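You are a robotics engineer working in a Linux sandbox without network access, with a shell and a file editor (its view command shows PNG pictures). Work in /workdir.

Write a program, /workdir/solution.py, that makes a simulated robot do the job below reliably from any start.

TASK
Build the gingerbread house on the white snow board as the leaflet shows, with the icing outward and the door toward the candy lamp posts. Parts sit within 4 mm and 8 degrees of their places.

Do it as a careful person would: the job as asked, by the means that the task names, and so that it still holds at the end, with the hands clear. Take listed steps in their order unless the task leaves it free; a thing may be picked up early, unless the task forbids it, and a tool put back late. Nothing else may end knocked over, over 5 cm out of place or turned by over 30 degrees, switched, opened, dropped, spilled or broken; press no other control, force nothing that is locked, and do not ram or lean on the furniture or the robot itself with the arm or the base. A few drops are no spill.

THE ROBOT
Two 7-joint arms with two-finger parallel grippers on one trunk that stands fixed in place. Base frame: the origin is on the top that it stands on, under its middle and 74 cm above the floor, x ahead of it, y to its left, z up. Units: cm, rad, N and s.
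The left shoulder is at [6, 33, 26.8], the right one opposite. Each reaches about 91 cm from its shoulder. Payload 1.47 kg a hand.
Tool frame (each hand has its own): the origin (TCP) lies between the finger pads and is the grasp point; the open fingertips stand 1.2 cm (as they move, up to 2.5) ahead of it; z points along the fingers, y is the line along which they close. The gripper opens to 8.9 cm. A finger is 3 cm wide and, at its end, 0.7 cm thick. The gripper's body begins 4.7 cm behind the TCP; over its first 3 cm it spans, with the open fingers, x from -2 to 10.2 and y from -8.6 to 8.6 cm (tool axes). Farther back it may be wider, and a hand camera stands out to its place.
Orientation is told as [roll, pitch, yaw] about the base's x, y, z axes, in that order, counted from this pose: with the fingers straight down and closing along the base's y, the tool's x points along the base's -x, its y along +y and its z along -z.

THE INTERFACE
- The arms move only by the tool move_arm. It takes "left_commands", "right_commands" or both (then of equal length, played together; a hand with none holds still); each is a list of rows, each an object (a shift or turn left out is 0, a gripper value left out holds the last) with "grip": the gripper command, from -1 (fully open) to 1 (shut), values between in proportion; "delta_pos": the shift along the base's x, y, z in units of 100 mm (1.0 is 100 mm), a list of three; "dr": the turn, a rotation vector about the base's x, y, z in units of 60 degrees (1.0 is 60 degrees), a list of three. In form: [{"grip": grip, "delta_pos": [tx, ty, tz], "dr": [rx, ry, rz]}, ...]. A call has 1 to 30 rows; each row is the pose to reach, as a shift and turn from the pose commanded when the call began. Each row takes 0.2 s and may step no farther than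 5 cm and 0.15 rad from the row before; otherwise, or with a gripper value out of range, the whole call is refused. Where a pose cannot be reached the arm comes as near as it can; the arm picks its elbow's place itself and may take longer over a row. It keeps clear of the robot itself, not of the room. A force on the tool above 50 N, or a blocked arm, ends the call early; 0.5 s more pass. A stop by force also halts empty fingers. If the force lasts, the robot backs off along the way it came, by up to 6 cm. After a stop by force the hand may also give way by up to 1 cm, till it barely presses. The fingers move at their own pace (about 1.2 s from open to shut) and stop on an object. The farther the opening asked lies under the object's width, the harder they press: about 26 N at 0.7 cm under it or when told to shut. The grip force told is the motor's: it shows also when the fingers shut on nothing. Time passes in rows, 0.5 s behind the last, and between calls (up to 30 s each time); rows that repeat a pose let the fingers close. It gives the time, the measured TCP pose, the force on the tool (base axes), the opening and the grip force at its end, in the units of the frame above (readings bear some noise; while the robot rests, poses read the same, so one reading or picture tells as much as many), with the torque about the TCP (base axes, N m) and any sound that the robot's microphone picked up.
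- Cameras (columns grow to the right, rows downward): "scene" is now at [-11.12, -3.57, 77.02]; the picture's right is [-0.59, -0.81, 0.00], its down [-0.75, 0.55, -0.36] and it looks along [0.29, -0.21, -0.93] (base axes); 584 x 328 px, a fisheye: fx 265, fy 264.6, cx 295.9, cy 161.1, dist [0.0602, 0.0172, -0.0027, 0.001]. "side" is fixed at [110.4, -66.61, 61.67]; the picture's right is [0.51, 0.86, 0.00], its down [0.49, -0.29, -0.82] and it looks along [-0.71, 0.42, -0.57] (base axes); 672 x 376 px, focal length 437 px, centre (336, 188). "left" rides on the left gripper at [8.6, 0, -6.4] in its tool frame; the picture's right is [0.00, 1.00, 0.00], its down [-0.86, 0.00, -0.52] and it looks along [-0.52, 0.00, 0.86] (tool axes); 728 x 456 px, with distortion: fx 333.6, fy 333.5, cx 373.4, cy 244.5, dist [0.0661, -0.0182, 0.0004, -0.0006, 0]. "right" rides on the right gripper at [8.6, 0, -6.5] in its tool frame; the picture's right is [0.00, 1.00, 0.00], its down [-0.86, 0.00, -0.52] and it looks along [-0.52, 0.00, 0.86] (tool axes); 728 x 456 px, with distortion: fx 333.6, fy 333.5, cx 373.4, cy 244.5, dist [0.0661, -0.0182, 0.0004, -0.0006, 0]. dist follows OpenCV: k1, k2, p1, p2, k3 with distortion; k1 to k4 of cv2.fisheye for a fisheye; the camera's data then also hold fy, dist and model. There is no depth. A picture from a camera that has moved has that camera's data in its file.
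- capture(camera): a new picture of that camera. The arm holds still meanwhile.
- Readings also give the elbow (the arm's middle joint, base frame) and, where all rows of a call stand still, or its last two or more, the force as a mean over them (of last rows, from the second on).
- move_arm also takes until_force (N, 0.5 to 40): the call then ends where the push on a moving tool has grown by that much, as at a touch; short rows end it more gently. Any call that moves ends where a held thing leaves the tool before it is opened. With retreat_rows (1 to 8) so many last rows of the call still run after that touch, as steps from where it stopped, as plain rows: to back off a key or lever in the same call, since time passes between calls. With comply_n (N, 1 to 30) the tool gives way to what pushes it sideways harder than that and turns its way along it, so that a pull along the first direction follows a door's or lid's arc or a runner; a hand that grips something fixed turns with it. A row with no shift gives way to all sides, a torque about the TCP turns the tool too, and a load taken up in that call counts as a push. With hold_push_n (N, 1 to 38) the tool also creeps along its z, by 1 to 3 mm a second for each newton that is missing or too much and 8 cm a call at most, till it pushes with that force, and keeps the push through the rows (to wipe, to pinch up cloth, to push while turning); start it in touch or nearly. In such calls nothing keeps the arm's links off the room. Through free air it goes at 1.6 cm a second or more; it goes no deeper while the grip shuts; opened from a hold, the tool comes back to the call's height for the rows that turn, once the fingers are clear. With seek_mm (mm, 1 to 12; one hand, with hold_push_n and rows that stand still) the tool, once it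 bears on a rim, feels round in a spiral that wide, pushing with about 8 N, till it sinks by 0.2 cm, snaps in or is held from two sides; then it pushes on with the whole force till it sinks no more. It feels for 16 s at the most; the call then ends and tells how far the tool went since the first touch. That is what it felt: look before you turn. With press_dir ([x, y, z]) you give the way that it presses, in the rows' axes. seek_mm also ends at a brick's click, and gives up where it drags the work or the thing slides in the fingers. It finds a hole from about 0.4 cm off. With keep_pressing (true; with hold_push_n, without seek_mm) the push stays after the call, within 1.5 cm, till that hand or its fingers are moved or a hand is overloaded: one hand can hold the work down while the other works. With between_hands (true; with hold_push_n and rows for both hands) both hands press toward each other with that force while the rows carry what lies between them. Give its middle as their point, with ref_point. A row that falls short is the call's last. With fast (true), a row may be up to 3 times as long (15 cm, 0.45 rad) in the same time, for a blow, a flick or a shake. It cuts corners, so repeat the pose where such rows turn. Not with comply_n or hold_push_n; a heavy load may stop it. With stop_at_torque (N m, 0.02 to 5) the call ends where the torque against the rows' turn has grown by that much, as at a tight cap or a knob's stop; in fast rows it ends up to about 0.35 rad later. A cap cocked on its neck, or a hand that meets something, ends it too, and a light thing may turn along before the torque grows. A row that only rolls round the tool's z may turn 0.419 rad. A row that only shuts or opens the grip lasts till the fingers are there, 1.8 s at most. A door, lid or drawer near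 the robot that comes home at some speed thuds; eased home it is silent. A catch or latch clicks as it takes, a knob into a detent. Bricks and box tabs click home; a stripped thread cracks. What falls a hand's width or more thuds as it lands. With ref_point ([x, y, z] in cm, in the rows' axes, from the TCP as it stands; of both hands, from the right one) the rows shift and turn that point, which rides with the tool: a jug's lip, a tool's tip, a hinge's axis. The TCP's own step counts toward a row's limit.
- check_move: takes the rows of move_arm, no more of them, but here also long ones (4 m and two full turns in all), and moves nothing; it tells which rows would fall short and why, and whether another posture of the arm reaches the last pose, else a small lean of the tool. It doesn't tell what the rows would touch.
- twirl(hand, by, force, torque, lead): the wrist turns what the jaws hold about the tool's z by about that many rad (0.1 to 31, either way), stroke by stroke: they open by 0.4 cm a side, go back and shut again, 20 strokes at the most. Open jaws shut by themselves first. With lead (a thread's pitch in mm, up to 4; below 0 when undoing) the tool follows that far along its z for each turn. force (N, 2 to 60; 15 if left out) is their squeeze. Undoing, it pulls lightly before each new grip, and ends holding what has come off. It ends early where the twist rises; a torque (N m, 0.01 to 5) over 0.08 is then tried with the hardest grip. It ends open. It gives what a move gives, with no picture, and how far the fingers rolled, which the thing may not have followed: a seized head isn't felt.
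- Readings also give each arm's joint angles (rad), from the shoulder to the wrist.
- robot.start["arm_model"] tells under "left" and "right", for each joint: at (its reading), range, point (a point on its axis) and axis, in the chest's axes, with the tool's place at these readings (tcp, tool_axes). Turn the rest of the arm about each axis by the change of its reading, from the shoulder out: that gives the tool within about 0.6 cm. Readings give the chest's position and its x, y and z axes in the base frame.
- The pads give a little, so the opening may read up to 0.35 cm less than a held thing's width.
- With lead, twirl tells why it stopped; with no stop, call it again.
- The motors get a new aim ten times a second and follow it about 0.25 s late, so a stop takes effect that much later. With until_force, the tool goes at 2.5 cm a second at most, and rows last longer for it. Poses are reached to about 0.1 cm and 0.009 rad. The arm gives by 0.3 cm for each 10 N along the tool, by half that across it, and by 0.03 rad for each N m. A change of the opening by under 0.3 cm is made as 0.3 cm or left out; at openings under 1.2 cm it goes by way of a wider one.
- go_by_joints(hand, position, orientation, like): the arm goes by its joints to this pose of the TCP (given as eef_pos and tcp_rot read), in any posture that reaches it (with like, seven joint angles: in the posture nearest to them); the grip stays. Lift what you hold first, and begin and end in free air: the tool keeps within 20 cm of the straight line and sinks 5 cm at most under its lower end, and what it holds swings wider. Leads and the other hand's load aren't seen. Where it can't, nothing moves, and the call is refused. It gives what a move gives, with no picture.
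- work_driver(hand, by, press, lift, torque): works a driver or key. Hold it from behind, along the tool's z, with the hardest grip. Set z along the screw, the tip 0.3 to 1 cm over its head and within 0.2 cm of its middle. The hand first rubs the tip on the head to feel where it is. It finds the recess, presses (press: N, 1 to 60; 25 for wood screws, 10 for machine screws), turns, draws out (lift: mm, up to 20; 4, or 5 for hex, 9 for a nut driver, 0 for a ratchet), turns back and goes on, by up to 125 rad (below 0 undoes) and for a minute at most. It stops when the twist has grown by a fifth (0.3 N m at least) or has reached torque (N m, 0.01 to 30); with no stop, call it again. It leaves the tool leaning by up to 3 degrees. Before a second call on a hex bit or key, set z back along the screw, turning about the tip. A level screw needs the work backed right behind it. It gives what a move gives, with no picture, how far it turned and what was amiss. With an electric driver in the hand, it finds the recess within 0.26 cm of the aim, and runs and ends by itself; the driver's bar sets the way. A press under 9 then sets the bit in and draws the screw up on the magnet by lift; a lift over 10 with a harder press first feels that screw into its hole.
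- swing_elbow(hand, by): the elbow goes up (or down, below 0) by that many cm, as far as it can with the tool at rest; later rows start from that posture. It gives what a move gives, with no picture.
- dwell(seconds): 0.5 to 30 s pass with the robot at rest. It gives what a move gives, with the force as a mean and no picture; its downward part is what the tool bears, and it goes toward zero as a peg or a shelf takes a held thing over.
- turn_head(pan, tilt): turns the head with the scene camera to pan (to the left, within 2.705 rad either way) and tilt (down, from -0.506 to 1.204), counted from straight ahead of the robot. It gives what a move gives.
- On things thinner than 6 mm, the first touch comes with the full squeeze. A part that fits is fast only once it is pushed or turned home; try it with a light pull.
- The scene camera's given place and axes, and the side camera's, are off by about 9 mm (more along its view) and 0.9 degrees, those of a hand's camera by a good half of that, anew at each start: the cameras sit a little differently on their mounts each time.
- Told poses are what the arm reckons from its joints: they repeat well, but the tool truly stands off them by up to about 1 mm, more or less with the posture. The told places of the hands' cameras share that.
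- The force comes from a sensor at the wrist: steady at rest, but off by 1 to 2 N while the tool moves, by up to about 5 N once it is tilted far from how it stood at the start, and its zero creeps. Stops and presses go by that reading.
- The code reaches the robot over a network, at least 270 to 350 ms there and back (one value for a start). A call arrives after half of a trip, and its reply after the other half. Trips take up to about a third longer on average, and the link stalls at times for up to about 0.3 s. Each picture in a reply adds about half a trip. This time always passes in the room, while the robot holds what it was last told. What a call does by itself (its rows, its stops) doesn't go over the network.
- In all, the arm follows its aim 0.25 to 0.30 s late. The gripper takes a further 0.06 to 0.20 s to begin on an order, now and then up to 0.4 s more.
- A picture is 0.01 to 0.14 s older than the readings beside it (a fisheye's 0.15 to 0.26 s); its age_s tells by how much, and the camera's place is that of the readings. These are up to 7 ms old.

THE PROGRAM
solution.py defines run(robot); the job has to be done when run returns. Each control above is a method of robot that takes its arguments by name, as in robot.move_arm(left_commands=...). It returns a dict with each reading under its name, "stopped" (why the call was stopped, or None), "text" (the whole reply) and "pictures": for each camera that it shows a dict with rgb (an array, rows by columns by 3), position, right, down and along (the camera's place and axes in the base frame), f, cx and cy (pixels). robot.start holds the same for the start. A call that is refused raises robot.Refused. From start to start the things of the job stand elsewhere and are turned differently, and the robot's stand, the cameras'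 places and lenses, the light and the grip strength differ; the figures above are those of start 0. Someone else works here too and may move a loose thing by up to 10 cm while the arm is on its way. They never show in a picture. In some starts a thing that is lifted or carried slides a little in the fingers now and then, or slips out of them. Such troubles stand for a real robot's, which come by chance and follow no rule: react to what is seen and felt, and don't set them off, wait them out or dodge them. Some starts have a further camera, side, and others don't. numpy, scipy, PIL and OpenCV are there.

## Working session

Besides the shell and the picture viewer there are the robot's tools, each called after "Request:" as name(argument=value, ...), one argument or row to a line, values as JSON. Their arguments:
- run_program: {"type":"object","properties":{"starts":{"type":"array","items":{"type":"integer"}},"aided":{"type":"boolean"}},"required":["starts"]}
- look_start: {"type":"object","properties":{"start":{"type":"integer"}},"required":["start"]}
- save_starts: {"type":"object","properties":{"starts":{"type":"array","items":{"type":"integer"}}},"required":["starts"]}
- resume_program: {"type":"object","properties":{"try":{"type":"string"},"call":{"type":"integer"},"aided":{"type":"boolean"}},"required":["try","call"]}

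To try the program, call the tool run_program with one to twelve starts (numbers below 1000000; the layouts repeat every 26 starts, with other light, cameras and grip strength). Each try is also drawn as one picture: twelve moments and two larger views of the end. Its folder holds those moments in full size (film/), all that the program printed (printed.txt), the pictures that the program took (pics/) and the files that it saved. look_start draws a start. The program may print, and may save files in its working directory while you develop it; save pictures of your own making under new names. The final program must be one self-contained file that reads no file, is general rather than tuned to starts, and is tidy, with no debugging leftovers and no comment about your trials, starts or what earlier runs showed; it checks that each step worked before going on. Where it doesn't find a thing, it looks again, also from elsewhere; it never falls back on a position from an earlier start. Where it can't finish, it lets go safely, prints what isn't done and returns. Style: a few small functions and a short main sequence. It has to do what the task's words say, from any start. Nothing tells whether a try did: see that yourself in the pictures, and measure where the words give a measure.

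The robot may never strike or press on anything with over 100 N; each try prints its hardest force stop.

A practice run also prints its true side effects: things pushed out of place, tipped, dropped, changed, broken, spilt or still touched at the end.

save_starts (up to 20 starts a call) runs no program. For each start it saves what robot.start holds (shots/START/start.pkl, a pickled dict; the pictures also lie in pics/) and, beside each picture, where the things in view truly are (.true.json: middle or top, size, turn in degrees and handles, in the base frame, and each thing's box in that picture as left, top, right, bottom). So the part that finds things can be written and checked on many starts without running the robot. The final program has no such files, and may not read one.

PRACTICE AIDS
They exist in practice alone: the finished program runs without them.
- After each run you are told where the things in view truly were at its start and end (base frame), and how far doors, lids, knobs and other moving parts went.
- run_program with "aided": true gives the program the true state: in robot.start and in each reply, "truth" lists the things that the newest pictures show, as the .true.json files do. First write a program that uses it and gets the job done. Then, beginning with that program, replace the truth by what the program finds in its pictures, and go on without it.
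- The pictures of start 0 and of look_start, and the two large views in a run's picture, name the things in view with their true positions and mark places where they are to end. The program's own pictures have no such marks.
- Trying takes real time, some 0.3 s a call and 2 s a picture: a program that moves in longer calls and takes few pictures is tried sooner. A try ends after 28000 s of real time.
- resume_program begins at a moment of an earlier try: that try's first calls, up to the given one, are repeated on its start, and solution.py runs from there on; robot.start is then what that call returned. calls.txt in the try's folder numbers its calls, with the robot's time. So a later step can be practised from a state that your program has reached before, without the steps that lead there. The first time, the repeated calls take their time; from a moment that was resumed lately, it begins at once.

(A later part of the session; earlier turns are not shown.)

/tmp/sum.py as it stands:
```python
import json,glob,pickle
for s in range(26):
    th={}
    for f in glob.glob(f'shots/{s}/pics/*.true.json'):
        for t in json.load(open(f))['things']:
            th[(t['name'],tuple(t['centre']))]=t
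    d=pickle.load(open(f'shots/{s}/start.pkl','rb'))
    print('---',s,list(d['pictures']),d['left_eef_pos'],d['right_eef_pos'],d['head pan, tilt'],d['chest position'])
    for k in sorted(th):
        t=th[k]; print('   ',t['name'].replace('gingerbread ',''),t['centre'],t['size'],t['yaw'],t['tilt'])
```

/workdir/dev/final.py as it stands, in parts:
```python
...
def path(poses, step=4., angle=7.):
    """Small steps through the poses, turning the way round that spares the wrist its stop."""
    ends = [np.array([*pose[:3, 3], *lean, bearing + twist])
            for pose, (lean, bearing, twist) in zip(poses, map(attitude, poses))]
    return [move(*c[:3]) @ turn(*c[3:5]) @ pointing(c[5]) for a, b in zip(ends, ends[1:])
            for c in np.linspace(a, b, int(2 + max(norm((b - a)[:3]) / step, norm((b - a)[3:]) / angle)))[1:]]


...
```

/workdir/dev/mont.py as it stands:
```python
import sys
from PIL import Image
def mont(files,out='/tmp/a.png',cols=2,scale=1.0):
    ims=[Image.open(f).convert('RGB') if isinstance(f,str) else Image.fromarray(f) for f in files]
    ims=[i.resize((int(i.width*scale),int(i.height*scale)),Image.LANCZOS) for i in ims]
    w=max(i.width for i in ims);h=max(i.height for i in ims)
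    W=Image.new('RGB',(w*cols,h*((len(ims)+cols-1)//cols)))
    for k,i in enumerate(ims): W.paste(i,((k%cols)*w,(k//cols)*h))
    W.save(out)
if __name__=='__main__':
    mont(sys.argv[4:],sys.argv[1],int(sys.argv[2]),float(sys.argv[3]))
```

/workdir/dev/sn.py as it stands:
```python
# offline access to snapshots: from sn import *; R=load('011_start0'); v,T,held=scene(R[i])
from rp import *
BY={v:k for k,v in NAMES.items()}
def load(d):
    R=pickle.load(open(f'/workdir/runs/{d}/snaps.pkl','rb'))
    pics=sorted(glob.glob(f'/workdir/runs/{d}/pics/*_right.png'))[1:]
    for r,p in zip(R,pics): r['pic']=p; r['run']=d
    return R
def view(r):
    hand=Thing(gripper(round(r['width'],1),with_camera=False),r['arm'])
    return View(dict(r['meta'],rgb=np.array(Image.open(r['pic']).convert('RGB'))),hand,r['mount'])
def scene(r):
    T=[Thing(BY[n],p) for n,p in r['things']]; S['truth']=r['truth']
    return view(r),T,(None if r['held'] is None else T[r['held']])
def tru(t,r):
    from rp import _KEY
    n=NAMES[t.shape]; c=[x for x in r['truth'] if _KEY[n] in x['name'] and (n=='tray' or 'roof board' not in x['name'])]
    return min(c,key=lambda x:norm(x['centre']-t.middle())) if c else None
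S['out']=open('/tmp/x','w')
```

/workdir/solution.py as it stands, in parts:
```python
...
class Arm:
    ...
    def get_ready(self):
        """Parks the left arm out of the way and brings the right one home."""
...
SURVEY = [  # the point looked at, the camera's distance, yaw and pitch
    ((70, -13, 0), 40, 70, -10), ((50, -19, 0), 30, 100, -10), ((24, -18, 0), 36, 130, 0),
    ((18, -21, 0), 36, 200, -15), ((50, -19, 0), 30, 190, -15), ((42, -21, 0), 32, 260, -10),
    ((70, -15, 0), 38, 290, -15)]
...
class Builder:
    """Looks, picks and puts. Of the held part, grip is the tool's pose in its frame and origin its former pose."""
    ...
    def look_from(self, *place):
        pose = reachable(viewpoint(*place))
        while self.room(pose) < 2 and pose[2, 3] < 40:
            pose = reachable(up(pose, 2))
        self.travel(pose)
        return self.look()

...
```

```bash
cd /workdir/runs; ls; ls 023_start296; head -60 023_start296/out.txt | cut -c1-260
```

```text
003_start13
004_start0
005_start1
006_start1
006_start4
006_start5
006_start6
006_start7
006_start9
007_start100
007_start101
007_start102
007_start103
007_start104
007_start105
007_start106
007_start107
007_start108
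007_start109
007_start110
007_start111
008_start0
008_start115
009_start0
009_start209
009_start215
009_start216
009_start218
009_start221
009_start223
009_start226
009_start227
009_start229
010_start0
010_start1
010_start4
011_start0
011_start1
011_start4
012_start1
012_start4
013_start0
013_start1
013_start4
014_start1
014_start4
015_start1
016_start0
016_start4
017_start1
017_start4
017_start5
017_start6
017_start7
017_start9
018_start1
018_start4
018_start7
019_start1
019_start4
019_start7
020_start1
020_start4
020_start7
021_start0
021_start1
021_start101
021_start4
022_start260
022_start261
022_start262
022_start263
022_start265
022_start266
022_start267
022_start270
022_start273
022_start275
022_start281
022_start284
023_start286
023_start291
023_start296
023_start299
023_start301
023_start310
calls.pkl
calls.txt
film
film.png
out.txt
pics
printed.txt
snaps.pkl
solution.py
[18 39s]   best board [(695, 1958), (334, 2091), (123, 1933)] at(49.9 -20.0 1.2) tilt 0 ERR(-0.0 0.2 0.1) ttilt 0
[18 39s]   track board (1882, 1958) at(49.9 -20.2 1.2) tilt 0 ERR(0.0 0.0 0.1) ttilt 0
[18 39s]   best rack [(164, 1227), (74, 937), (59, 951)] None
[18 39s]   best tray [(107, 363), (65, 339), (80, 408)] at(75.4 -19.4 1.0) tilt 0 ERR(0.1 0.0 -0.1) ttilt 0
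[18 39s]   best side [(27, 402), (7, 388)] None
[18 39s]   best side [(27, 402), (7, 388)] None
[18 39s]   best door [(20, 750)] None
[18 39s]   best window [(12, 733)] None
[18 39s]   best fir [(5, 546)] None
[18 39s]   best roof [(227, 370), (226, 446), (26, 244)] at(76.1 -10.0 2.2) tilt 2 ERR(0.0 0.0 -0.1) ttilt 0
[18 39s]   best roof [(226, 446), (26, 244), (2, 232)] at(75.2 -21.6 2.2) tilt 0 ERR(-0.0 0.0 -0.1) ttilt 0
[18 39s]   best stick [(66, 199), (61, 198), (32, 119)] at(74.4 -30.6 2.3) tilt 1 ERR(0.0 0.0 0.0) ttilt 90
[18 39s]   best lamp [(205, 361), (146, 257), (87, 193)] at(34.7 -26.8 1.2) tilt 73 ERR(0.0 0.0 -0.0) ttilt 75
[18 39s]   best lamp [(87, 193), (57, 163), (46, 196)] at(17.7 -15.2 3.8) tilt 0 ERR(0.0 0.0 0.0) ttilt 0
[33 76s]   best board [(3847, 4013), (3846, 4013), (1729, 4072)] at(49.9 -20.2 1.2) tilt 0 ERR(0.0 0.0 0.1) ttilt 0
[33 76s]   track board (3848, 4014) at(49.9 -20.2 1.2) tilt 0 ERR(0.0 0.0 0.1) ttilt 0
[33 76s]   best rack [(386, 2483), (143, 1822), (289, 2487)] at(23.5 -18.0 1.2) tilt 0
[33 76s]   track tray (191, 700) at(75.4 -19.4 1.0) tilt 0 ERR(0.1 0.0 -0.1) ttilt 0
[33 76s]   best side [(279, 517), (286, 555), (264, 531)] at(23.5 -18.0 4.1) tilt 0 ERR(0.0 -0.0 -0.1) ttilt 0
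[33 76s]   best side [(286, 555), (258, 478), (241, 502)] at(23.5 -23.6 4.1) tilt 0 ERR(0.0 -0.0 -0.1) ttilt 0
[33 76s]   best door [(476, 782), (495, 996), (482, 985)] at(23.5 -6.7 6.5) tilt 0 ERR(0.0 5.7 0.0) ttilt 0
[33 76s]   best window [(466, 773), (498, 925), (466, 869)] at(23.5 -12.4 6.5) tilt 0 ERR(0.0 -5.6 0.0) ttilt 0
[33 76s]   best fir [(260, 682), (259, 682), (118, 214)] at(23.5 -29.2 4.3) tilt 1 ERR(0.0 -0.0 -0.1) ttilt 0
[33 76s]   best roof [(502, 956), (429, 699), (2, 140)] at(75.2 -21.6 2.3) tilt 0 ERR(-0.0 0.0 -0.0) ttilt 0
[33 76s]   best roof [(429, 699), (2, 140), (5, 188)] at(76.2 -10.0 2.2) tilt 2 ERR(0.1 0.0 -0.1) ttilt 0
[33 76s]   best stick [(93, 349), (83, 347), (37, 183)] at(74.4 -30.6 2.3) tilt 1 ERR(0.0 0.0 -0.0) ttilt 90
[33 76s]   best lamp [(408, 689), (336, 538), (174, 323)] at(34.8 -26.8 1.1) tilt 72 ERR(0.1 0.0 -0.1) ttilt 75
[33 76s]   best lamp [(174, 323), (92, 260), (26, 165)] at(17.8 -15.2 3.8) tilt 0 ERR(0.1 0.0 0.0) ttilt 0
[33 76s]   track side (281, 516) at(23.5 -18.0 4.1) tilt 0 ERR(0.0 -0.0 -0.1) ttilt 0
[33 76s]   track side (287, 555) at(23.5 -23.6 4.1) tilt 0 ERR(0.0 -0.0 -0.1) ttilt 0
[33 76s]   track door (478, 942) at(23.5 -6.8 6.5) tilt 0 ERR(0.0 5.6 0.0) ttilt 0
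[33 76s]   track window (474, 955) at(23.5 -12.4 6.6) tilt 0 ERR(0.0 -5.6 0.1) ttilt 0
[37 106s] PLAN window drawback [0] tcp (0.6 -0.0 8.2) z (-0.34 0.00 -0.94) pick lean/twist (0 20) 142 put (-3 -20) 320 cpu 23
[40 114s]   track window (26, 71) at(23.6 -12.4 6.6) tilt 0 ERR(0.1 -5.6 0.1) ttilt 0
[40 114s]   track window (26, 71) at(23.6 -12.4 6.6) tilt 0 ERR(0.1 -5.6 0.1) ttilt 0
[42 117s]   track window (35, 77) at(23.6 -12.4 6.6) tilt 0 ERR(0.1 -5.6 0.1) ttilt 0
[42 117s]   track window (74, 148) at(23.6 -12.4 6.6) tilt 0 ERR(0.1 -5.6 0.1) ttilt 0
[44 123s]   grip 0.2 0.69 11.0
[48 134s]   track board (229, 278) at(49.9 -20.1 1.2) tilt 0 ERR(-0.0 0.1 0.1) ttilt 0
[48 134s]   load at(51.3 -11.5 13.2) tilt 0 ERR(27.8 -4.7 6.7) ttilt 0 grip (0.60 0.03 8.22) (-0.34 -0.00 -0.94) w 0.69 11.3
[50 140s]   feel left 0.39 z 10.66
[51 142s]   gauged grip (0.60 0.03 8.19)
[53 144s]   track board (183, 234) at(49.8 -20.1 1.2) tilt 0 ERR(-0.1 0.1 0.1) ttilt 0
[53 144s]   load at(51.1 -12.3 8.5) tilt 0 ERR(27.6 -5.5 2.0) ttilt 0 grip (0.60 0.03 8.19) (-0.34 -0.00 -0.94) w 0.69 10.6
[56 151s] stop: stopped in row 11 (right hand): the force on the tool changed by as much as was asked; the F [-1.5, 0.1, -0.8]
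[57 153s] stop: stopped in row 4 (right hand): the force on the tool changed by as much as was asked; the  F [-0.6, -0.1, -0.5]
[57 153s]   feel left 0.36 z 10.49
[59 158s]   feel left 0.32 z 9.44
[59 158s] LOWER True (0.02 -0.04 0.05)
[69 181s]   track board (989, 1073) at(49.9 -20.2 1.2) tilt 0 ERR(0.0 0.0 0.1) ttilt 0
[69 181s]   best window [(282, 390), (281, 390), (281, 390)] at(51.2 -12.3 6.7) tilt 0 ERR(27.7 -5.5 0.2) ttilt 0
[69 181s]   track window (277, 390) at(51.2 -12.3 6.7) tilt 0 ERR(27.7 -5.5 0.2) ttilt 0
[71 186s] INSPECT [0.12]
[72 186s] PLAN door drawback [0] tcp (0.6 -0.0 8.2) z (-0.34 0.00 -0.94) pick lean/twist (0 20) 135 put (3 20) 162 cpu 25
[75 194s]   track door (38, 133) at(23.6 -6.8 6.5) tilt 0 ERR(-27.5 5.5 -0.2) ttilt 0
[75 194s]   track door (38, 133) at(23.6 -6.8 6.5) tilt 0 ERR(-27.5 5.5 -0.2) ttilt 0
[77 197s]   track door (57, 132) at(23.6 -6.8 6.5) tilt 0 ERR(-27.5 5.5 -0.2) ttilt 0
[77 197s]   track door (91, 215) at(23.6 -6.8 6.5) tilt 0 ERR(-27.5 5.5 -0.2) ttilt 0
[79 204s]   grip 0.2 0.64 13.5
[82 210s]   track board (235, 249) at(49.9 -20.2 1.2) tilt 0 ERR(0.0 0.0 0.1) ttilt 0
```

```bash
cd /workdir/dev; cat > /tmp/a1.py <<'E'
import sys; sys.path.insert(0,'/workdir/dev')
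from sn import *
R=load('023_start296')
ims=[np.array(Image.open(R[i]['pic']).convert('RGB')) for i in (2,3,4,5,9,10)]
mont(ims,'/tmp/a.png',2)
E
python3 /tmp/a1.py
```

```text
(no output)
```

View /tmp/a.png

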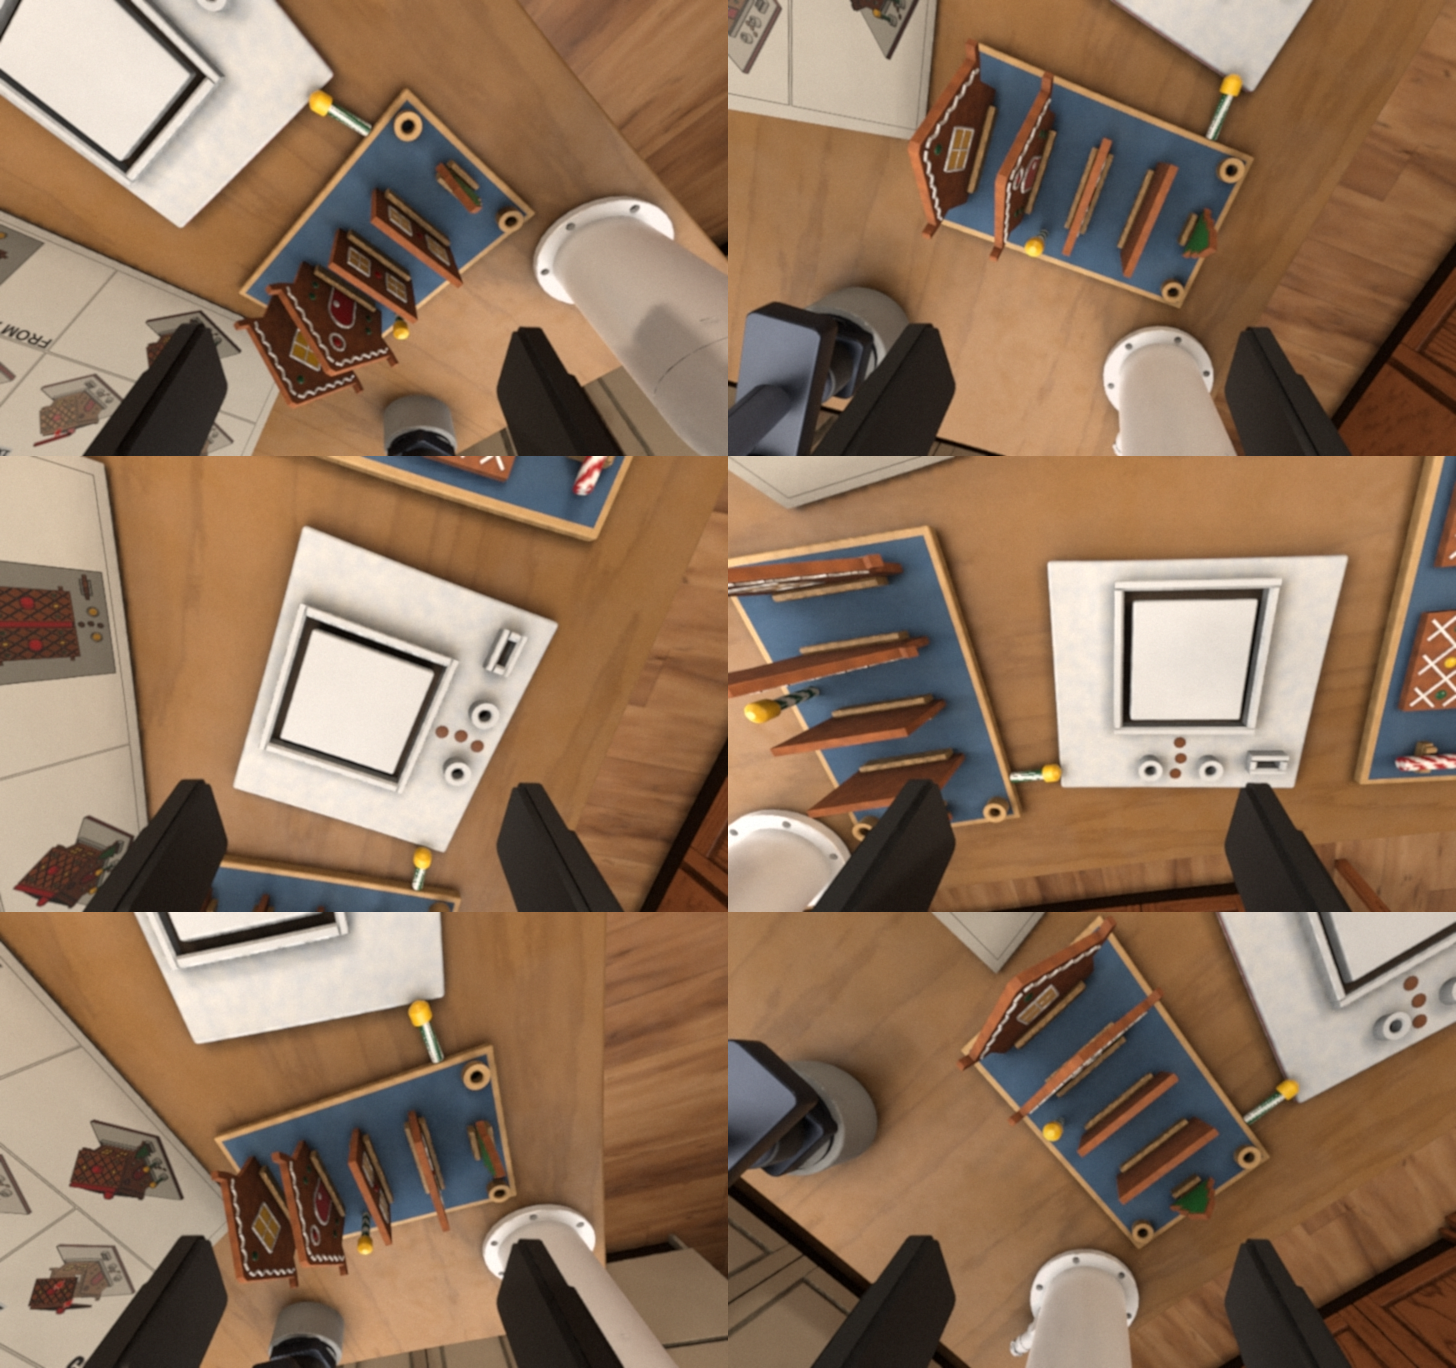

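```bash
cd /workdir/dev; cat tl.py; ls /workdir/runs/007_start100 /workdir/runs/009_start209; du -sh /workdir/runs; df -h /workdir | tail -1; cat sum.py
```

```text
from scipy.spatial.transform import Rotation
import glob,pickle,time,os
exec(''.join(open(f).read() for f in sorted(glob.glob('/workdir/dev/src/*.py'))))
np.set_printoptions(precision=2,suppress=True,linewidth=170)
from mont import mont
def truthpose(t):
    n=t['name']; c=np.array(t['centre']); T=move(*c)@turn(z=t['yaw'])
    for k,s in (('snow',BOARD),('window',WINDOW_GABLE),('door',DOOR_GABLE),('side',SIDE_WALL),('roof board',TRAY),('roof',ROOF),('stick',STICK),('lamp',LAMP),('fir',FIR),('rack',RACK)):
        if k in n and abs(c[2]-t['size'][2]/2-1.05)<.02: T[2,3]-=.05
        if k in n: return Thing(s,T@move(0,0,-(0 if s is STICK else t["size"][2]/2))) if s not in (BOARD,RACK,TRAY) else Thing(s,move(*c[:2])@turn(z=t["yaw"]))
CAM=np.eye(4); CAM[:3,:3]=Rotation.from_matrix(np.transpose([[0,1,0],[-.856,0,-.517],[-.517,0,.856]])).as_matrix(); CAM[:3,3]=8.6,0,-6.5
def mkview(r,mount=np.eye(4),gains=np.ones(3),w=None):
    v=View(r['pictures']['right'],None,mount)
    v.hand=Thing(gripper(round(w or r.get('w',8.9),1),False),v.told@inv(CAM)); return v
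def overlay(v,things,only=None,scale=2,reach=3):
    im=cv2.resize((np.clip(v.rgb,0,1)*255).astype(np.uint8),None,fx=scale,fy=scale,interpolation=cv2.INTER_CUBIC)
    for t in only or things:
        e=v.edges(t,[o for o in things if o is not t])
        if not e: continue
        m=v.match(*e[1:],reach)
        for p,a,d in zip(e[1],e[2],m):
            q=(p+.5)*scale-.5; col=(255,0,255) if np.isnan(d) else (0,255,0) if abs(d)<1.5 else (0,255,255)
            cv2.circle(im,tuple(np.int32(q*16)),20,col,-1,cv2.LINE_AA,4)
    return im
def load(f): return [r for r in pickle.load(open(f,'rb')) if 'right' in r['pictures']]
def truths(L):
    d={}
    for r in L:
        for t in r['truth']: d[t['name'],tuple(np.round(t['centre']))]=t
    return [x for x in map(truthpose,d.values()) if x]
def calibrated(f,n=7,a=0):
    L=load(f); T=truths(L[:max(n,4)] if '007' in f else L); V=[mkview(r) for r in L[a:n]]; b=[t for t in T if t.shape is BOARD][0]
    fit(b,V,[],(1,1,0,0,0,3),(16,10,6,3,3),None,(1,)*6); m=inv(V[0].told)@V[0].pose
    return L,T,m
/workdir/runs/007_start100:
calls.txt
film
film.png
log.pkl
out.txt
pics
printed.txt
solution.py

/workdir/runs/009_start209:
calls.txt
film
film.png
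log.pkl
out.txt
pics
printed.txt
solution.py
3.9G	/workdir/runs
/dev/vda        252G  5.5G   76G   7% /
# summary of runs: python3 sum.py 021
import glob,sys,re
for d in sorted(glob.glob(f'/workdir/runs/{sys.argv[1]}_start*'),key=lambda d:int(d.split('start')[1])):
    try: L=open(d+'/out.txt').read().split('\n')
    except Exception: print(d,'no log'); continue
    print('==',d.split('/')[-1],[l for l in L if l.startswith('[')][-1].split(']')[0]+']')
    s=''
    for l in L:
        n=l.split(' ')[0][1:]; b=l.split('] ',1)[-1]
        if b.startswith('PLAN none'): s+=' NOPLAN:'+b.split()[2]
        elif b.startswith('PLAN'): s+=f' |{n} '+b.split()[1]
        elif b.startswith('LOWER'): s+=' +' if 'True' in b else ' -'
        elif b.startswith('INSPECT'): s+=' %s'%max(eval(b[8:]) or [0])
        elif b.startswith(('PRINT','REFUSED')): s+=f' <{n} {b[6:70]}>'
        elif 'Error' in l: s+=' '+l
    print(s); print([l for l in L if 'INSPECT' in l][-1:] )
```

```bash
cd /workdir/dev; cat build.sh; cat > survey_only.py <<'E'

def _survey_only(robot):
    b=Builder(robot); b.arm.get_ready()
    for shift in (0,):
        for point, distance, yaw, pitch in SURVEY:
            b.look_from(point, distance, np.clip(yaw + shift, 60, 300), pitch)
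_run=_survey_only
E
./build.sh; cat survey_only.py >> ../solution.py; tail -12 ../solution.py
```

```text
#!/bin/bash
cd /workdir; cat dev/src/*.py > dev/final.py
if [ "$1" = final ]; then cp dev/final.py solution.py; else cat dev/final.py dev/wrap.py > solution.py; fi
python3 -c "exec(open('/workdir/solution.py').read())" && wc -l solution.py
1155 solution.py
        _log(_tb.format_exc()); _sys.stdout.write(_tb.format_exc()[-400:])
    if '_OUT' not in globals():
        st=dict(robot.start); st['pictures']={}
        _pickle.dump((st,_S['calls']),open('calls.pkl','wb')); _pickle.dump(_S.get('snaps'),open('snaps.pkl','wb'))


def _survey_only(robot):
    b=Builder(robot); b.arm.get_ready()
    for shift in (0,):
        for point, distance, yaw, pitch in SURVEY:
            b.look_from(point, distance, np.clip(yaw + shift, 60, 300), pitch)
_run=_survey_only
```

Request:
run_program(
  starts=[398,399,401,402,404,406,407,408,409,410,412,413],
  aided=true,
)

```text
start 398: the program ran to its end; ended at 38 s after 17 calls; force stops 0; side effects: none; picture: runs/024_start398/film.png
truly, at the start (base frame, cm): white snow board middle [47.9, -19.1, 1.2], turned -13.0 degrees; gingerbread window gable middle [23.5, -6.8, 6.5], turned 0.0 degrees; gingerbread door gable middle [23.5, -12.4, 6.5], turned 0.0 degrees; gingerbread side wall middle [23.5, -18.0, 4.2], turned 0.0 degrees; gingerbread side wall middle [23.5, -23.6, 4.2], turned 0.0 degrees; gingerbread roof middle [75.0, -10.0, 2.3], turned 91.0 degrees; gingerbread roof middle [75.2, -21.6, 2.3], turned 91.0 degrees; peppermint ridge stick middle [75.4, -30.5, 2.3], turned 91.0 degrees; candy lamp post middle [17.6, -31.3, 3.8], turned -10.0 degrees; candy lamp post middle [29.5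, -26.3, 3.8], turned -106.0 degrees; iced fir cookie middle [23.5, -29.2, 4.4], turned 0.0 degrees; gingerbread leaflet middle [47.6, 12.2, 13.3], turned 1.0 degrees; gingerbread rack middle [23.5, -18.0, 1.2], turned 0.0 degrees
truly, at the end (base frame, cm): white snow board middle [47.9, -19.1, 1.2], turned -13.0 degrees; gingerbread window gable middle [23.5, -6.8, 6.5], turned 0.0 degrees; gingerbread door gable middle [23.5, -12.4, 6.5], turned 0.0 degrees; gingerbread side wall middle [23.5, -18.0, 4.2], turned 0.0 degrees; gingerbread side wall middle [23.5, -23.6, 4.2], turned 0.0 degrees; gingerbread roof middle [75.0, -10.0, 2.3], turned 91.0 degrees; gingerbread roof middle [75.2, -21.6, 2.3], turned 91.0 degrees; peppermint ridge stick middle [75.4, -30.5, 2.3], turned 91.0 degrees; candy lamp post middle [17.6, -31.3, 3.8], turned -10.0 degrees; candy lamp post middle [29.5, -26.3, 3.8], turned -106.0 degrees; iced fir cookie middle [23.5, -29.2, 4.4], turned 0.0 degrees; roof board middle [75.2, -19.4, 1.1], turned 1.0 degrees; gingerbread leaflet middle [47.6, 12.2, 13.3], turned 1.0 degrees

start 399: the program ran to its end; ended at 37 s after 17 calls; force stops 0; side effects: none; picture: runs/024_start399/film.png
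truly, at the start (base frame, cm): white snow board middle [48.3, -18.9, 1.2], turned 3.0 degrees; gingerbread window gable middle [23.5, -6.8, 6.5], turned 0.0 degrees; gingerbread door gable middle [23.5, -12.4, 6.5], turned 0.0 degrees; gingerbread side wall middle [23.5, -18.0, 4.2], turned 0.0 degrees; gingerbread side wall middle [23.5, -23.6, 4.2], turned 0.0 degrees; gingerbread roof middle [72.5, -8.6, 2.3], turned 90.0 degrees; gingerbread roof middle [72.5, -20.2, 2.3], turned 90.0 degrees; peppermint ridge stick middle [72.5, -29.2, 2.3], turned 90.0 degrees; candy lamp post middle [11.5, -21.8, 2.8], turned 123.0 degrees; candy lamp post middle [30.1, -29.8, 3.8], turned 0.0 degrees; iced fir cookie middle [23.5, -29.2, 4.4], turned 0.0 degrees; gingerbread leaflet middle [45.2, 11.2, 13.3], turned 8.0 degrees; gingerbread rack middle [23.5, -18.0, 1.2], turned 0.0 degrees; roof board middle [72.5, -18.0, 1.1], turned 0.0 degrees
truly, at the end (base frame, cm): white snow board middle [48.3, -18.9, 1.2], turned 3.0 degrees; gingerbread window gable middle [23.5, -6.8, 6.5], turned 0.0 degrees; gingerbread door gable middle [23.5, -12.4, 6.5], turned 0.0 degrees; gingerbread side wall middle [23.5, -18.0, 4.2], turned 0.0 degrees; gingerbread side wall middle [23.5, -23.6, 4.2], turned 0.0 degrees; gingerbread roof middle [72.5, -8.6, 2.3], turned 90.0 degrees; gingerbread roof middle [72.5, -20.2, 2.3], turned 90.0 degrees; peppermint ridge stick middle [72.5, -29.2, 2.3], turned 90.0 degrees; candy lamp post middle [11.5, -21.8, 2.8], turned 123.0 degrees; candy lamp post middle [30.1, -29.8, 3.8], turned 0.0 degrees; iced fir cookie middle [23.5, -29.2, 4.4], turned 0.0 degrees; roof board middle [72.5, -18.0, 1.1], turned 0.0 degrees; gingerbread leaflet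 middle [45.2, 11.2, 13.3], turned 8.0 degrees

start 401: the program ran to its end; ended at 38 s after 17 calls; force stops 0; side effects: none; picture: runs/024_start401/film.png
truly, at the start (base frame, cm): white snow board middle [52.0, -18.9, 1.2], turned 1.0 degrees; gingerbread window gable middle [23.5, -6.8, 6.5], turned 0.0 degrees; gingerbread door gable middle [23.5, -12.4, 6.5], turned 0.0 degrees; gingerbread side wall middle [23.5, -18.0, 4.2], turned 0.0 degrees; gingerbread side wall middle [23.5, -23.6, 4.2], turned 0.0 degrees; gingerbread roof middle [75.8, -8.4, 2.3], turned 95.0 degrees; gingerbread roof middle [76.8, -19.9, 2.3], turned 95.0 degrees; peppermint ridge stick middle [77.5, -28.9, 2.3], turned 95.0 degrees; candy lamp post middle [8.4, -23.0, 2.8], turned -124.0 degrees; candy lamp post middle [30.1, -29.8, 3.8], turned 0.0 degrees; iced fir cookie middle [23.5, -29.2, 4.4], turned 0.0 degrees; gingerbread leaflet middle [46.2, 10.4, 13.3], turned -3.0 degrees; gingerbread rack middle [23.5, -18.0, 1.2], turned 0.0 degrees
truly, at the end (base frame, cm): white snow board middle [52.0, -18.9, 1.2], turned 1.0 degrees; gingerbread window gable middle [23.5, -6.8, 6.5], turned 0.0 degrees; gingerbread door gable middle [23.5, -12.4, 6.5], turned 0.0 degrees; gingerbread side wall middle [23.5, -18.0, 4.2], turned 0.0 degrees; gingerbread side wall middle [23.5, -23.6, 4.2], turned 0.0 degrees; gingerbread roof middle [75.8, -8.4, 2.3], turned 95.0 degrees; gingerbread roof middle [76.8, -19.9, 2.3], turned 95.0 degrees; peppermint ridge stick middle [77.5, -28.9, 2.3], turned 95.0 degrees; candy lamp post middle [8.4, -23.0, 2.8], turned -124.0 degrees; candy lamp post middle [30.1, -29.8, 3.8], turned 0.0 degrees; iced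 fir cookie middle [23.5, -29.2, 4.4], turned 0.0 degrees; roof board middle [76.6, -17.7, 1.1], turned 5.0 degrees; gingerbread leaflet middle [46.2, 10.4, 13.3], turned -3.0 degrees

start 402: the program ran to its end; ended at 38 s after 17 calls; force stops 0; side effects: none; picture: runs/024_start402/film.png
truly, at the start (base frame, cm): white snow board middle [50.1, -21.2, 1.2], turned 0.0 degrees; gingerbread window gable middle [23.5, -6.8, 6.5], turned 0.0 degrees; gingerbread door gable middle [23.5, -12.4, 6.5], turned 0.0 degrees; gingerbread side wall middle [23.5, -18.0, 4.2], turned 0.0 degrees; gingerbread side wall middle [23.5, -23.6, 4.2], turned 0.0 degrees; gingerbread roof middle [72.5, -8.6, 2.3], turned 90.0 degrees; gingerbread roof middle [72.5, -20.2, 2.3], turned 90.0 degrees; peppermint ridge stick middle [72.5, -29.2, 2.3], turned 90.0 degrees; candy lamp post middle [14.0, -24.7, 2.8], turned 30.0 degrees; candy lamp post middle [33.2, -24.2, 2.8], turned 159.0 degrees; iced fir cookie middle [23.5, -29.2, 4.4], turned 0.0 degrees; gingerbread leaflet middle [38.9, 11.5, 13.3], turned -12.0 degrees; gingerbread rack middle [23.5, -18.0, 1.2], turned 0.0 degrees; roof board middle [72.5, -18.0, 1.1], turned 0.0 degrees
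truly, at the end (base frame, cm): white snow board middle [50.1, -21.2, 1.2], turned 0.0 degrees; gingerbread window gable middle [23.5, -6.8, 6.5], turned 0.0 degrees; gingerbread door gable middle [23.5, -12.4, 6.5], turned 0.0 degrees; gingerbread side wall middle [23.5, -18.0, 4.2], turned 0.0 degrees; gingerbread side wall middle [23.5, -23.6, 4.2], turned 0.0 degrees; gingerbread roof middle [72.5, -8.6, 2.3], turned 90.0 degrees; gingerbread roof middle [72.5, -20.2, 2.3], turned 90.0 degrees; peppermint ridge stick middle [72.5, -29.2, 2.3], turned 90.0 degrees; candy lamp post middle [14.0, -24.7, 2.8], turned 30.0 degrees; candy lamp post middle [33.2, -24.2, 2.8], turned 159.0 degrees; iced fir cookie middle [23.5, -29.2, 4.4], turned 0.0 degrees; roof board middle [72.5, -18.0, 1.1], turned 0.0 degrees; gingerbread leaflet middle [38.9, 11.5, 13.3], turned -12.0 degrees

start 404: the program ran to its end; ended at 38 s after 17 calls; force stops 0; side effects: none; picture: runs/024_start404/film.png
truly, at the start (base frame, cm): white snow board middle [48.6, -19.8, 1.2], turned -8.0 degrees; gingerbread window gable middle [24.4, -7.1, 6.5], turned -1.0 degrees; gingerbread door gable middle [24.3, -12.7, 6.5], turned -1.0 degrees; gingerbread side wall middle [24.2, -18.3, 4.2], turned -1.0 degrees; gingerbread side wall middle [24.1, -23.9, 4.2], turned -1.0 degrees; gingerbread roof middle [72.5, -8.6, 2.3], turned 90.0 degrees; gingerbread roof middle [72.5, -20.2, 2.3], turned 90.0 degrees; peppermint ridge stick middle [72.5, -29.2, 2.3], turned 90.0 degrees; candy lamp post middle [15.8, -18.1, 3.8], turned 155.0 degrees; candy lamp post middle [31.9, -26.1, 3.8], turned -175.0 degrees; iced fir cookie middle [24.0, -29.5, 4.4], turned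 -1.0 degrees; gingerbread leaflet middle [47.5, 12.2, 13.3], turned 10.0 degrees; gingerbread rack middle [24.2, -18.3, 1.2], turned -1.0 degrees
truly, at the end (base frame, cm): white snow board middle [48.6, -19.8, 1.2], turned -8.0 degrees; gingerbread window gable middle [24.4, -7.1, 6.5], turned -1.0 degrees; gingerbread door gable middle [24.3, -12.7, 6.5], turned -1.0 degrees; gingerbread side wall middle [24.2, -18.3, 4.2], turned -1.0 degrees; gingerbread side wall middle [24.1, -23.9, 4.2], turned -1.0 degrees; gingerbread roof middle [72.5, -8.6, 2.3], turned 90.0 degrees; gingerbread roof middle [72.5, -20.2, 2.3], turned 90.0 degrees; peppermint ridge stick middle [72.5, -29.2, 2.3], turned 90.0 degrees; candy lamp post middle [15.8, -18.1, 3.8], turned 155.0 degrees; candy lamp post middle [31.9, -26.1, 3.8], turned -175.0 degrees; iced fir cookie middle [24.0, -29.5, 4.4], turned -1.0 degrees; roof board middle [72.5, -18.0, 1.1], turned 0.0 degrees; gingerbread leaflet middle [47.5, 12.2, 13.3], turned 10.0 degrees

start 406: the program ran to its end; ended at 38 s after 17 calls; force stops 0; side effects: none; picture: runs/024_start406/film.png
truly, at the start (base frame, cm): white snow board middle [48.3, -17.3, 1.2], turned -5.0 degrees; gingerbread window gable middle [23.5, -6.8, 6.5], turned 0.0 degrees; gingerbread door gable middle [23.5, -12.4, 6.5], turned 0.0 degrees; gingerbread side wall middle [23.5, -18.0, 4.2], turned 0.0 degrees; gingerbread side wall middle [23.5, -23.6, 4.2], turned 0.0 degrees; gingerbread roof middle [72.7, -8.8, 2.3], turned 91.0 degrees; gingerbread roof middle [72.8, -20.4, 2.3], turned 91.0 degrees; peppermint ridge stick middle [72.9, -29.4, 2.3], turned 91.0 degrees; candy lamp post middle [14.1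, -20.2, 2.8], turned -137.0 degrees; candy lamp post middle [31.7, -24.5, 3.8], turned -127.0 degrees; iced fir cookie middle [23.5, -29.2, 4.4], turned 0.0 degrees; gingerbread leaflet middle [45.2, 12.1, 13.3], turned 0.0 degrees; gingerbread rack middle [23.5, -18.0, 1.2], turned 0.0 degrees
truly, at the end (base frame, cm): white snow board middle [48.3, -17.3, 1.2], turned -5.0 degrees; gingerbread window gable middle [23.5, -6.8, 6.5], turned 0.0 degrees; gingerbread door gable middle [23.5, -12.4, 6.5], turned 0.0 degrees; gingerbread side wall middle [23.5, -18.0, 4.2], turned 0.0 degrees; gingerbread side wall middle [23.5, -23.6, 4.2], turned 0.0 degrees; gingerbread roof middle [72.7, -8.8, 2.3], turned 91.0 degrees; gingerbread roof middle [72.8, -20.4, 2.3], turned 91.0 degrees; peppermint ridge stick middle [72.9, -29.4, 2.3], turned 91.0 degrees; candy lamp post middle [14.1, -20.2, 2.8], turned -137.0 degrees; candy lamp post middle [31.7, -24.5, 3.8], turned -127.0 degrees; iced fir cookie middle [23.5, -29.2, 4.4], turned 0.0 degrees; roof board middle [72.8, -18.2, 1.1], turned 1.0 degrees; gingerbread leaflet middle [45.2, 12.1, 13.3], turned 0.0 degrees

start 407: the program ran to its end; ended at 37 s after 17 calls; force stops 0; side effects: none; picture: runs/024_start407/film.png
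truly, at the start (base frame, cm): white snow board middle [50.6, -22.2, 1.2], turned -1.0 degrees; gingerbread window gable middle [23.5, -6.8, 6.5], turned 0.0 degrees; gingerbread door gable middle [23.5, -12.4, 6.5], turned 0.0 degrees; gingerbread side wall middle [23.5, -18.0, 4.2], turned 0.0 degrees; gingerbread side wall middle [23.5, -23.6, 4.2], turned 0.0 degrees; gingerbread roof middle [72.5, -8.6, 2.3], turned 90.0 degrees; gingerbread roof middle [72.5, -20.2, 2.3], turned 90.0 degrees; peppermint ridge stick middle [72.5, -29.2, 2.3], turned 90.0 degrees; candy lamp post middle [17.4, -20.8, 3.8], turned -100.0 degrees; candy lamp post middle [34.0, -19.1, 2.8], turned -148.0 degrees; iced fir cookie middle [23.5, -29.2, 4.4], turned 0.0 degrees; gingerbread leaflet middle [50.4, 11.7, 13.3], turned 5.0 degrees; roof board middle [72.5, -18.0, 1.1], turned 0.0 degrees; gingerbread rack middle [23.5, -18.0, 1.2], turned 0.0 degrees
truly, at the end (base frame, cm): white snow board middle [50.6, -22.2, 1.2], turned -1.0 degrees; gingerbread window gable middle [23.5, -6.8, 6.5], turned 0.0 degrees; gingerbread door gable middle [23.5, -12.4, 6.5], turned 0.0 degrees; gingerbread side wall middle [23.5, -18.0, 4.2], turned 0.0 degrees; gingerbread side wall middle [23.5, -23.6, 4.2], turned 0.0 degrees; gingerbread roof middle [72.5, -8.6, 2.3], turned 90.0 degrees; gingerbread roof middle [72.5, -20.2, 2.3], turned 90.0 degrees; peppermint ridge stick middle [72.5, -29.2, 2.3], turned 90.0 degrees; candy lamp post middle [17.4, -20.8, 3.8], turned -100.0 degrees; candy lamp post middle [34.0, -19.1, 2.8], turned -148.0 degrees; iced fir cookie middle [23.5, -29.2, 4.4], turned 0.0 degrees; roof board middle [72.5, -18.0, 1.1], turned 0.0 degrees; gingerbread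 leaflet middle [50.4, 11.7, 13.3], turned 5.0 degrees

start 408: the program ran to its end; ended at 38 s after 17 calls; force stops 0; side effects: none; picture: runs/024_start408/film.png
truly, at the start (base frame, cm): white snow board middle [47.8, -19.9, 1.2], turned 7.0 degrees; gingerbread window gable middle [23.6, -6.7, 6.5], turned 1.0 degrees; gingerbread door gable middle [23.7, -12.3, 6.5], turned 1.0 degrees; gingerbread side wall middle [23.7, -17.8, 4.2], turned 1.0 degrees; gingerbread side wall middle [23.8, -23.4, 4.2], turned 1.0 degrees; gingerbread roof middle [73.7, -9.3, 2.3], turned 90.0 degrees; gingerbread roof middle [73.8, -20.9, 2.3], turned 90.0 degrees; peppermint ridge stick middle [73.9, -29.9, 2.3], turned 90.0 degrees; candy lamp post middle [19.7, -33.3, 2.8], turned 72.0 degrees; candy lamp post middle [31.5, -23.4, 3.8], turned 117.0 degrees; iced fir cookie middle [23.9, -29.0, 4.4], turned 1.0 degrees; gingerbread leaflet middle [48.7, 10.0, 13.3], turned -4.0 degrees; gingerbread rack middle [23.7, -17.8, 1.2], turned 1.0 degrees
truly, at the end (base frame, cm): white snow board middle [47.8, -19.9, 1.2], turned 7.0 degrees; gingerbread window gable middle [23.6, -6.7, 6.5], turned 1.0 degrees; gingerbread door gable middle [23.7, -12.3, 6.5], turned 1.0 degrees; gingerbread side wall middle [23.7, -17.8, 4.2], turned 1.0 degrees; gingerbread side wall middle [23.8, -23.4, 4.2], turned 1.0 degrees; gingerbread roof middle [73.7, -9.3, 2.3], turned 90.0 degrees; gingerbread roof middle [73.8, -20.9, 2.3], turned 90.0 degrees; peppermint ridge stick middle [73.9, -29.9, 2.3], turned 90.0 degrees; candy lamp post middle [19.7, -33.3, 2.8], turned 72.0 degrees; candy lamp post middle [31.5, -23.4, 3.8], turned 117.0 degrees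; iced fir cookie middle [23.9, -29.0, 4.4], turned 1.0 degrees; roof board middle [73.8, -18.7, 1.1], turned 0.0 degrees; gingerbread leaflet middle [48.7, 10.0, 13.3], turned -4.0 degrees

start 409: the program ran to its end; ended at 39 s after 17 calls; force stops 0; side effects: none; picture: runs/024_start409/film.png
truly, at the start (base frame, cm): white snow board middle [47.7, -23.8, 1.2], turned 2.0 degrees; gingerbread window gable middle [25.0, -7.6, 6.5], turned -4.0 degrees; gingerbread door gable middle [24.6, -13.2, 6.5], turned -4.0 degrees; gingerbread side wall middle [24.3, -18.8, 4.2], turned -4.0 degrees; gingerbread side wall middle [23.9, -24.4, 4.2], turned -4.0 degrees; gingerbread roof middle [72.5, -8.6, 2.3], turned 90.0 degrees; gingerbread roof middle [72.5, -20.2, 2.3], turned 90.0 degrees; peppermint ridge stick middle [72.5, -29.2, 2.3], turned 90.0 degrees; candy lamp post middle [17.4, -20.9, 3.8], turned 114.0 degrees; candy lamp post middle [28.5, -21.9, 3.8], turned 145.0 degrees; iced fir cookie middle [23.5, -30.0, 4.4], turned -4.0 degrees; gingerbread leaflet middle [41.7, 11.9, 13.3], turned 13.0 degrees; gingerbread rack middle [24.3, -18.8, 1.2], turned -4.0 degrees; roof board middle [72.5, -18.0, 1.1], turned 0.0 degrees
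truly, at the end (base frame, cm): white snow board middle [47.7, -23.8, 1.2], turned 2.0 degrees; gingerbread window gable middle [25.0, -7.6, 6.5], turned -4.0 degrees; gingerbread door gable middle [24.6, -13.2, 6.5], turned -4.0 degrees; gingerbread side wall middle [24.3, -18.8, 4.2], turned -4.0 degrees; gingerbread side wall middle [23.9, -24.4, 4.2], turned -4.0 degrees; gingerbread roof middle [72.5, -8.6, 2.3], turned 90.0 degrees; gingerbread roof middle [72.5, -20.2, 2.3], turned 90.0 degrees; peppermint ridge stick middle [72.5, -29.2, 2.3], turned 90.0 degrees; candy lamp post middle [17.4, -20.9, 3.8], turned 114.0 degrees; candy lamp post middle [28.5, -21.9, 3.8], turned 145.0 degrees; iced fir cookie middle [23.5, -30.0, 4.4], turned -4.0 degrees; roof board middle [72.5, -18.0, 1.1], turned 0.0 degrees; gingerbread leaflet middle [41.7, 11.9, 13.3], turned 13.0 degrees

start 410: the program ran to its end; ended at 37 s after 17 calls; force stops 0; side effects: none; picture: runs/024_start410/film.png
truly, at the start (base frame, cm): white snow board middle [49.4, -20.7, 1.2], turned 3.0 degrees; gingerbread window gable middle [23.5, -6.8, 6.5], turned 0.0 degrees; gingerbread door gable middle [23.5, -12.4, 6.5], turned 0.0 degrees; gingerbread side wall middle [23.5, -18.0, 4.2], turned 0.0 degrees; gingerbread side wall middle [23.5, -23.6, 4.2], turned 0.0 degrees; gingerbread roof middle [74.7, -8.9, 2.3], turned 91.0 degrees; gingerbread roof middle [75.0, -20.5, 2.3], turned 91.0 degrees; peppermint ridge stick middle [75.2, -29.5, 2.3], turned 91.0 degrees; candy lamp post middle [15.7, -17.9, 3.8], turned -73.0 degrees; candy lamp post middle [33.4, -21.4, 2.8], turned 175.0 degrees; iced fir cookie middle [23.5, -29.2, 4.4], turned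 0.0 degrees; gingerbread leaflet middle [45.0, 10.1, 13.3], turned 5.0 degrees; gingerbread rack middle [23.5, -18.0, 1.2], turned 0.0 degrees; roof board middle [74.9, -18.3, 1.1], turned 1.0 degrees
truly, at the end (base frame, cm): white snow board middle [49.4, -20.7, 1.2], turned 3.0 degrees; gingerbread window gable middle [23.5, -6.8, 6.5], turned 0.0 degrees; gingerbread door gable middle [23.5, -12.4, 6.5], turned 0.0 degrees; gingerbread side wall middle [23.5, -18.0, 4.2], turned 0.0 degrees; gingerbread side wall middle [23.5, -23.6, 4.2], turned 0.0 degrees; gingerbread roof middle [74.7, -8.9, 2.3], turned 91.0 degrees; gingerbread roof middle [75.0, -20.5, 2.3], turned 91.0 degrees; peppermint ridge stick middle [75.2, -29.5, 2.3], turned 91.0 degrees; candy lamp post middle [15.7, -17.9, 3.8], turned -73.0 degrees; candy lamp post middle [33.4, -21.4, 2.8], turned 175.0 degrees; iced fir cookie middle [23.5, -29.2, 4.4], turned 0.0 degrees; roof board middle [74.9, -18.3, 1.1], turned 1.0 degrees; gingerbread leaflet middle [45.0, 10.1, 13.3], turned 5.0 degrees

start 412: the program ran to its end; ended at 38 s after 17 calls; force stops 0; side effects: none; picture: runs/024_start412/film.png
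truly, at the start (base frame, cm): white snow board middle [46.9, -17.3, 1.2], turned -2.0 degrees; gingerbread window gable middle [24.6, -7.1, 6.5], turned 0.0 degrees; gingerbread door gable middle [24.6, -12.7, 6.5], turned 0.0 degrees; gingerbread side wall middle [24.6, -18.3, 4.2], turned 0.0 degrees; gingerbread side wall middle [24.6, -23.9, 4.2], turned 0.0 degrees; gingerbread roof middle [72.5, -8.6, 2.3], turned 90.0 degrees; gingerbread roof middle [72.5, -20.2, 2.3], turned 90.0 degrees; peppermint ridge stick middle [72.5, -29.2, 2.3], turned 90.0 degrees; candy lamp post middle [13.7, -18.1, 2.8], turned -96.0 degrees; candy lamp post middle [29.8, -27.4, 3.8], turned -36.0 degrees; iced fir cookie middle [24.6, -29.5, 4.4], turned 0.0 degrees; gingerbread leaflet middle [50.7, 12.0, 13.3], turned -3.0 degrees; gingerbread rack middle [24.6, -18.3, 1.2], turned 0.0 degrees
truly, at the end (base frame, cm): white snow board middle [46.9, -17.3, 1.2], turned -2.0 degrees; gingerbread window gable middle [24.6, -7.1, 6.5], turned 0.0 degrees; gingerbread door gable middle [24.6, -12.7, 6.5], turned 0.0 degrees; gingerbread side wall middle [24.6, -18.3, 4.2], turned 0.0 degrees; gingerbread side wall middle [24.6, -23.9, 4.2], turned 0.0 degrees; gingerbread roof middle [72.5, -8.6, 2.3], turned 90.0 degrees; gingerbread roof middle [72.5, -20.2, 2.3], turned 90.0 degrees; peppermint ridge stick middle [72.5, -29.2, 2.3], turned 90.0 degrees; candy lamp post middle [13.7, -18.1, 2.8], turned -96.0 degrees; candy lamp post middle [29.8, -27.4, 3.8], turned -36.0 degrees; iced fir cookie middle [24.6, -29.5, 4.4], turned 0.0 degrees; roof board middle [72.5, -18.0, 1.1], turned 0.0 degrees; gingerbread leaflet middle [50.7, 12.0, 13.3], turned -3.0 degrees

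start 413: the program ran to its end; ended at 36 s after 17 calls; force stops 0; side effects: none; picture: runs/024_start413/film.png
truly, at the start (base frame, cm): white snow board middle [47.8, -19.2, 1.2], turned -16.0 degrees; gingerbread window gable middle [23.5, -6.8, 6.5], turned 0.0 degrees; gingerbread door gable middle [23.5, -12.4, 6.5], turned 0.0 degrees; gingerbread side wall middle [23.5, -18.0, 4.2], turned 0.0 degrees; gingerbread side wall middle [23.5, -23.6, 4.2], turned 0.0 degrees; gingerbread roof middle [75.8, -9.9, 2.3], turned 85.0 degrees; gingerbread roof middle [74.8, -21.5, 2.3], turned 85.0 degrees; peppermint ridge stick middle [73.9, -30.4, 2.3], turned 85.0 degrees; candy lamp post middle [11.0, -24.2, 2.8], turned -53.0 degrees; candy lamp post middle [29.3, -26.8, 3.8], turned -14.0 degrees; iced fir cookie middle [23.5, -29.2, 4.4], turned 0.0 degrees; gingerbread leaflet middle [46.9, 10.6, 13.3], turned 1.0 degrees; gingerbread rack middle [23.5, -18.0, 1.2], turned 0.0 degrees
truly, at the end (base frame, cm): white snow board middle [47.8, -19.2, 1.2], turned -16.0 degrees; gingerbread window gable middle [23.5, -6.8, 6.5], turned 0.0 degrees; gingerbread door gable middle [23.5, -12.4, 6.5], turned 0.0 degrees; gingerbread side wall middle [23.5, -18.0, 4.2], turned 0.0 degrees; gingerbread side wall middle [23.5, -23.6, 4.2], turned 0.0 degrees; gingerbread roof middle [75.8, -9.9, 2.3], turned 85.0 degrees; gingerbread roof middle [74.8, -21.5, 2.3], turned 85.0 degrees; peppermint ridge stick middle [73.9, -30.4, 2.3], turned 85.0 degrees; candy lamp post middle [11.0, -24.2, 2.8], turned -53.0 degrees; candy lamp post middle [29.3, -26.8, 3.8], turned -14.0 degrees; iced fir cookie middle [23.5, -29.2, 4.4], turned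 0.0 degrees; roof board middle [75.0, -19.3, 1.1], turned -5.0 degrees; gingerbread leaflet middle [46.9, 10.6, 13.3], turned 1.0 degrees
```

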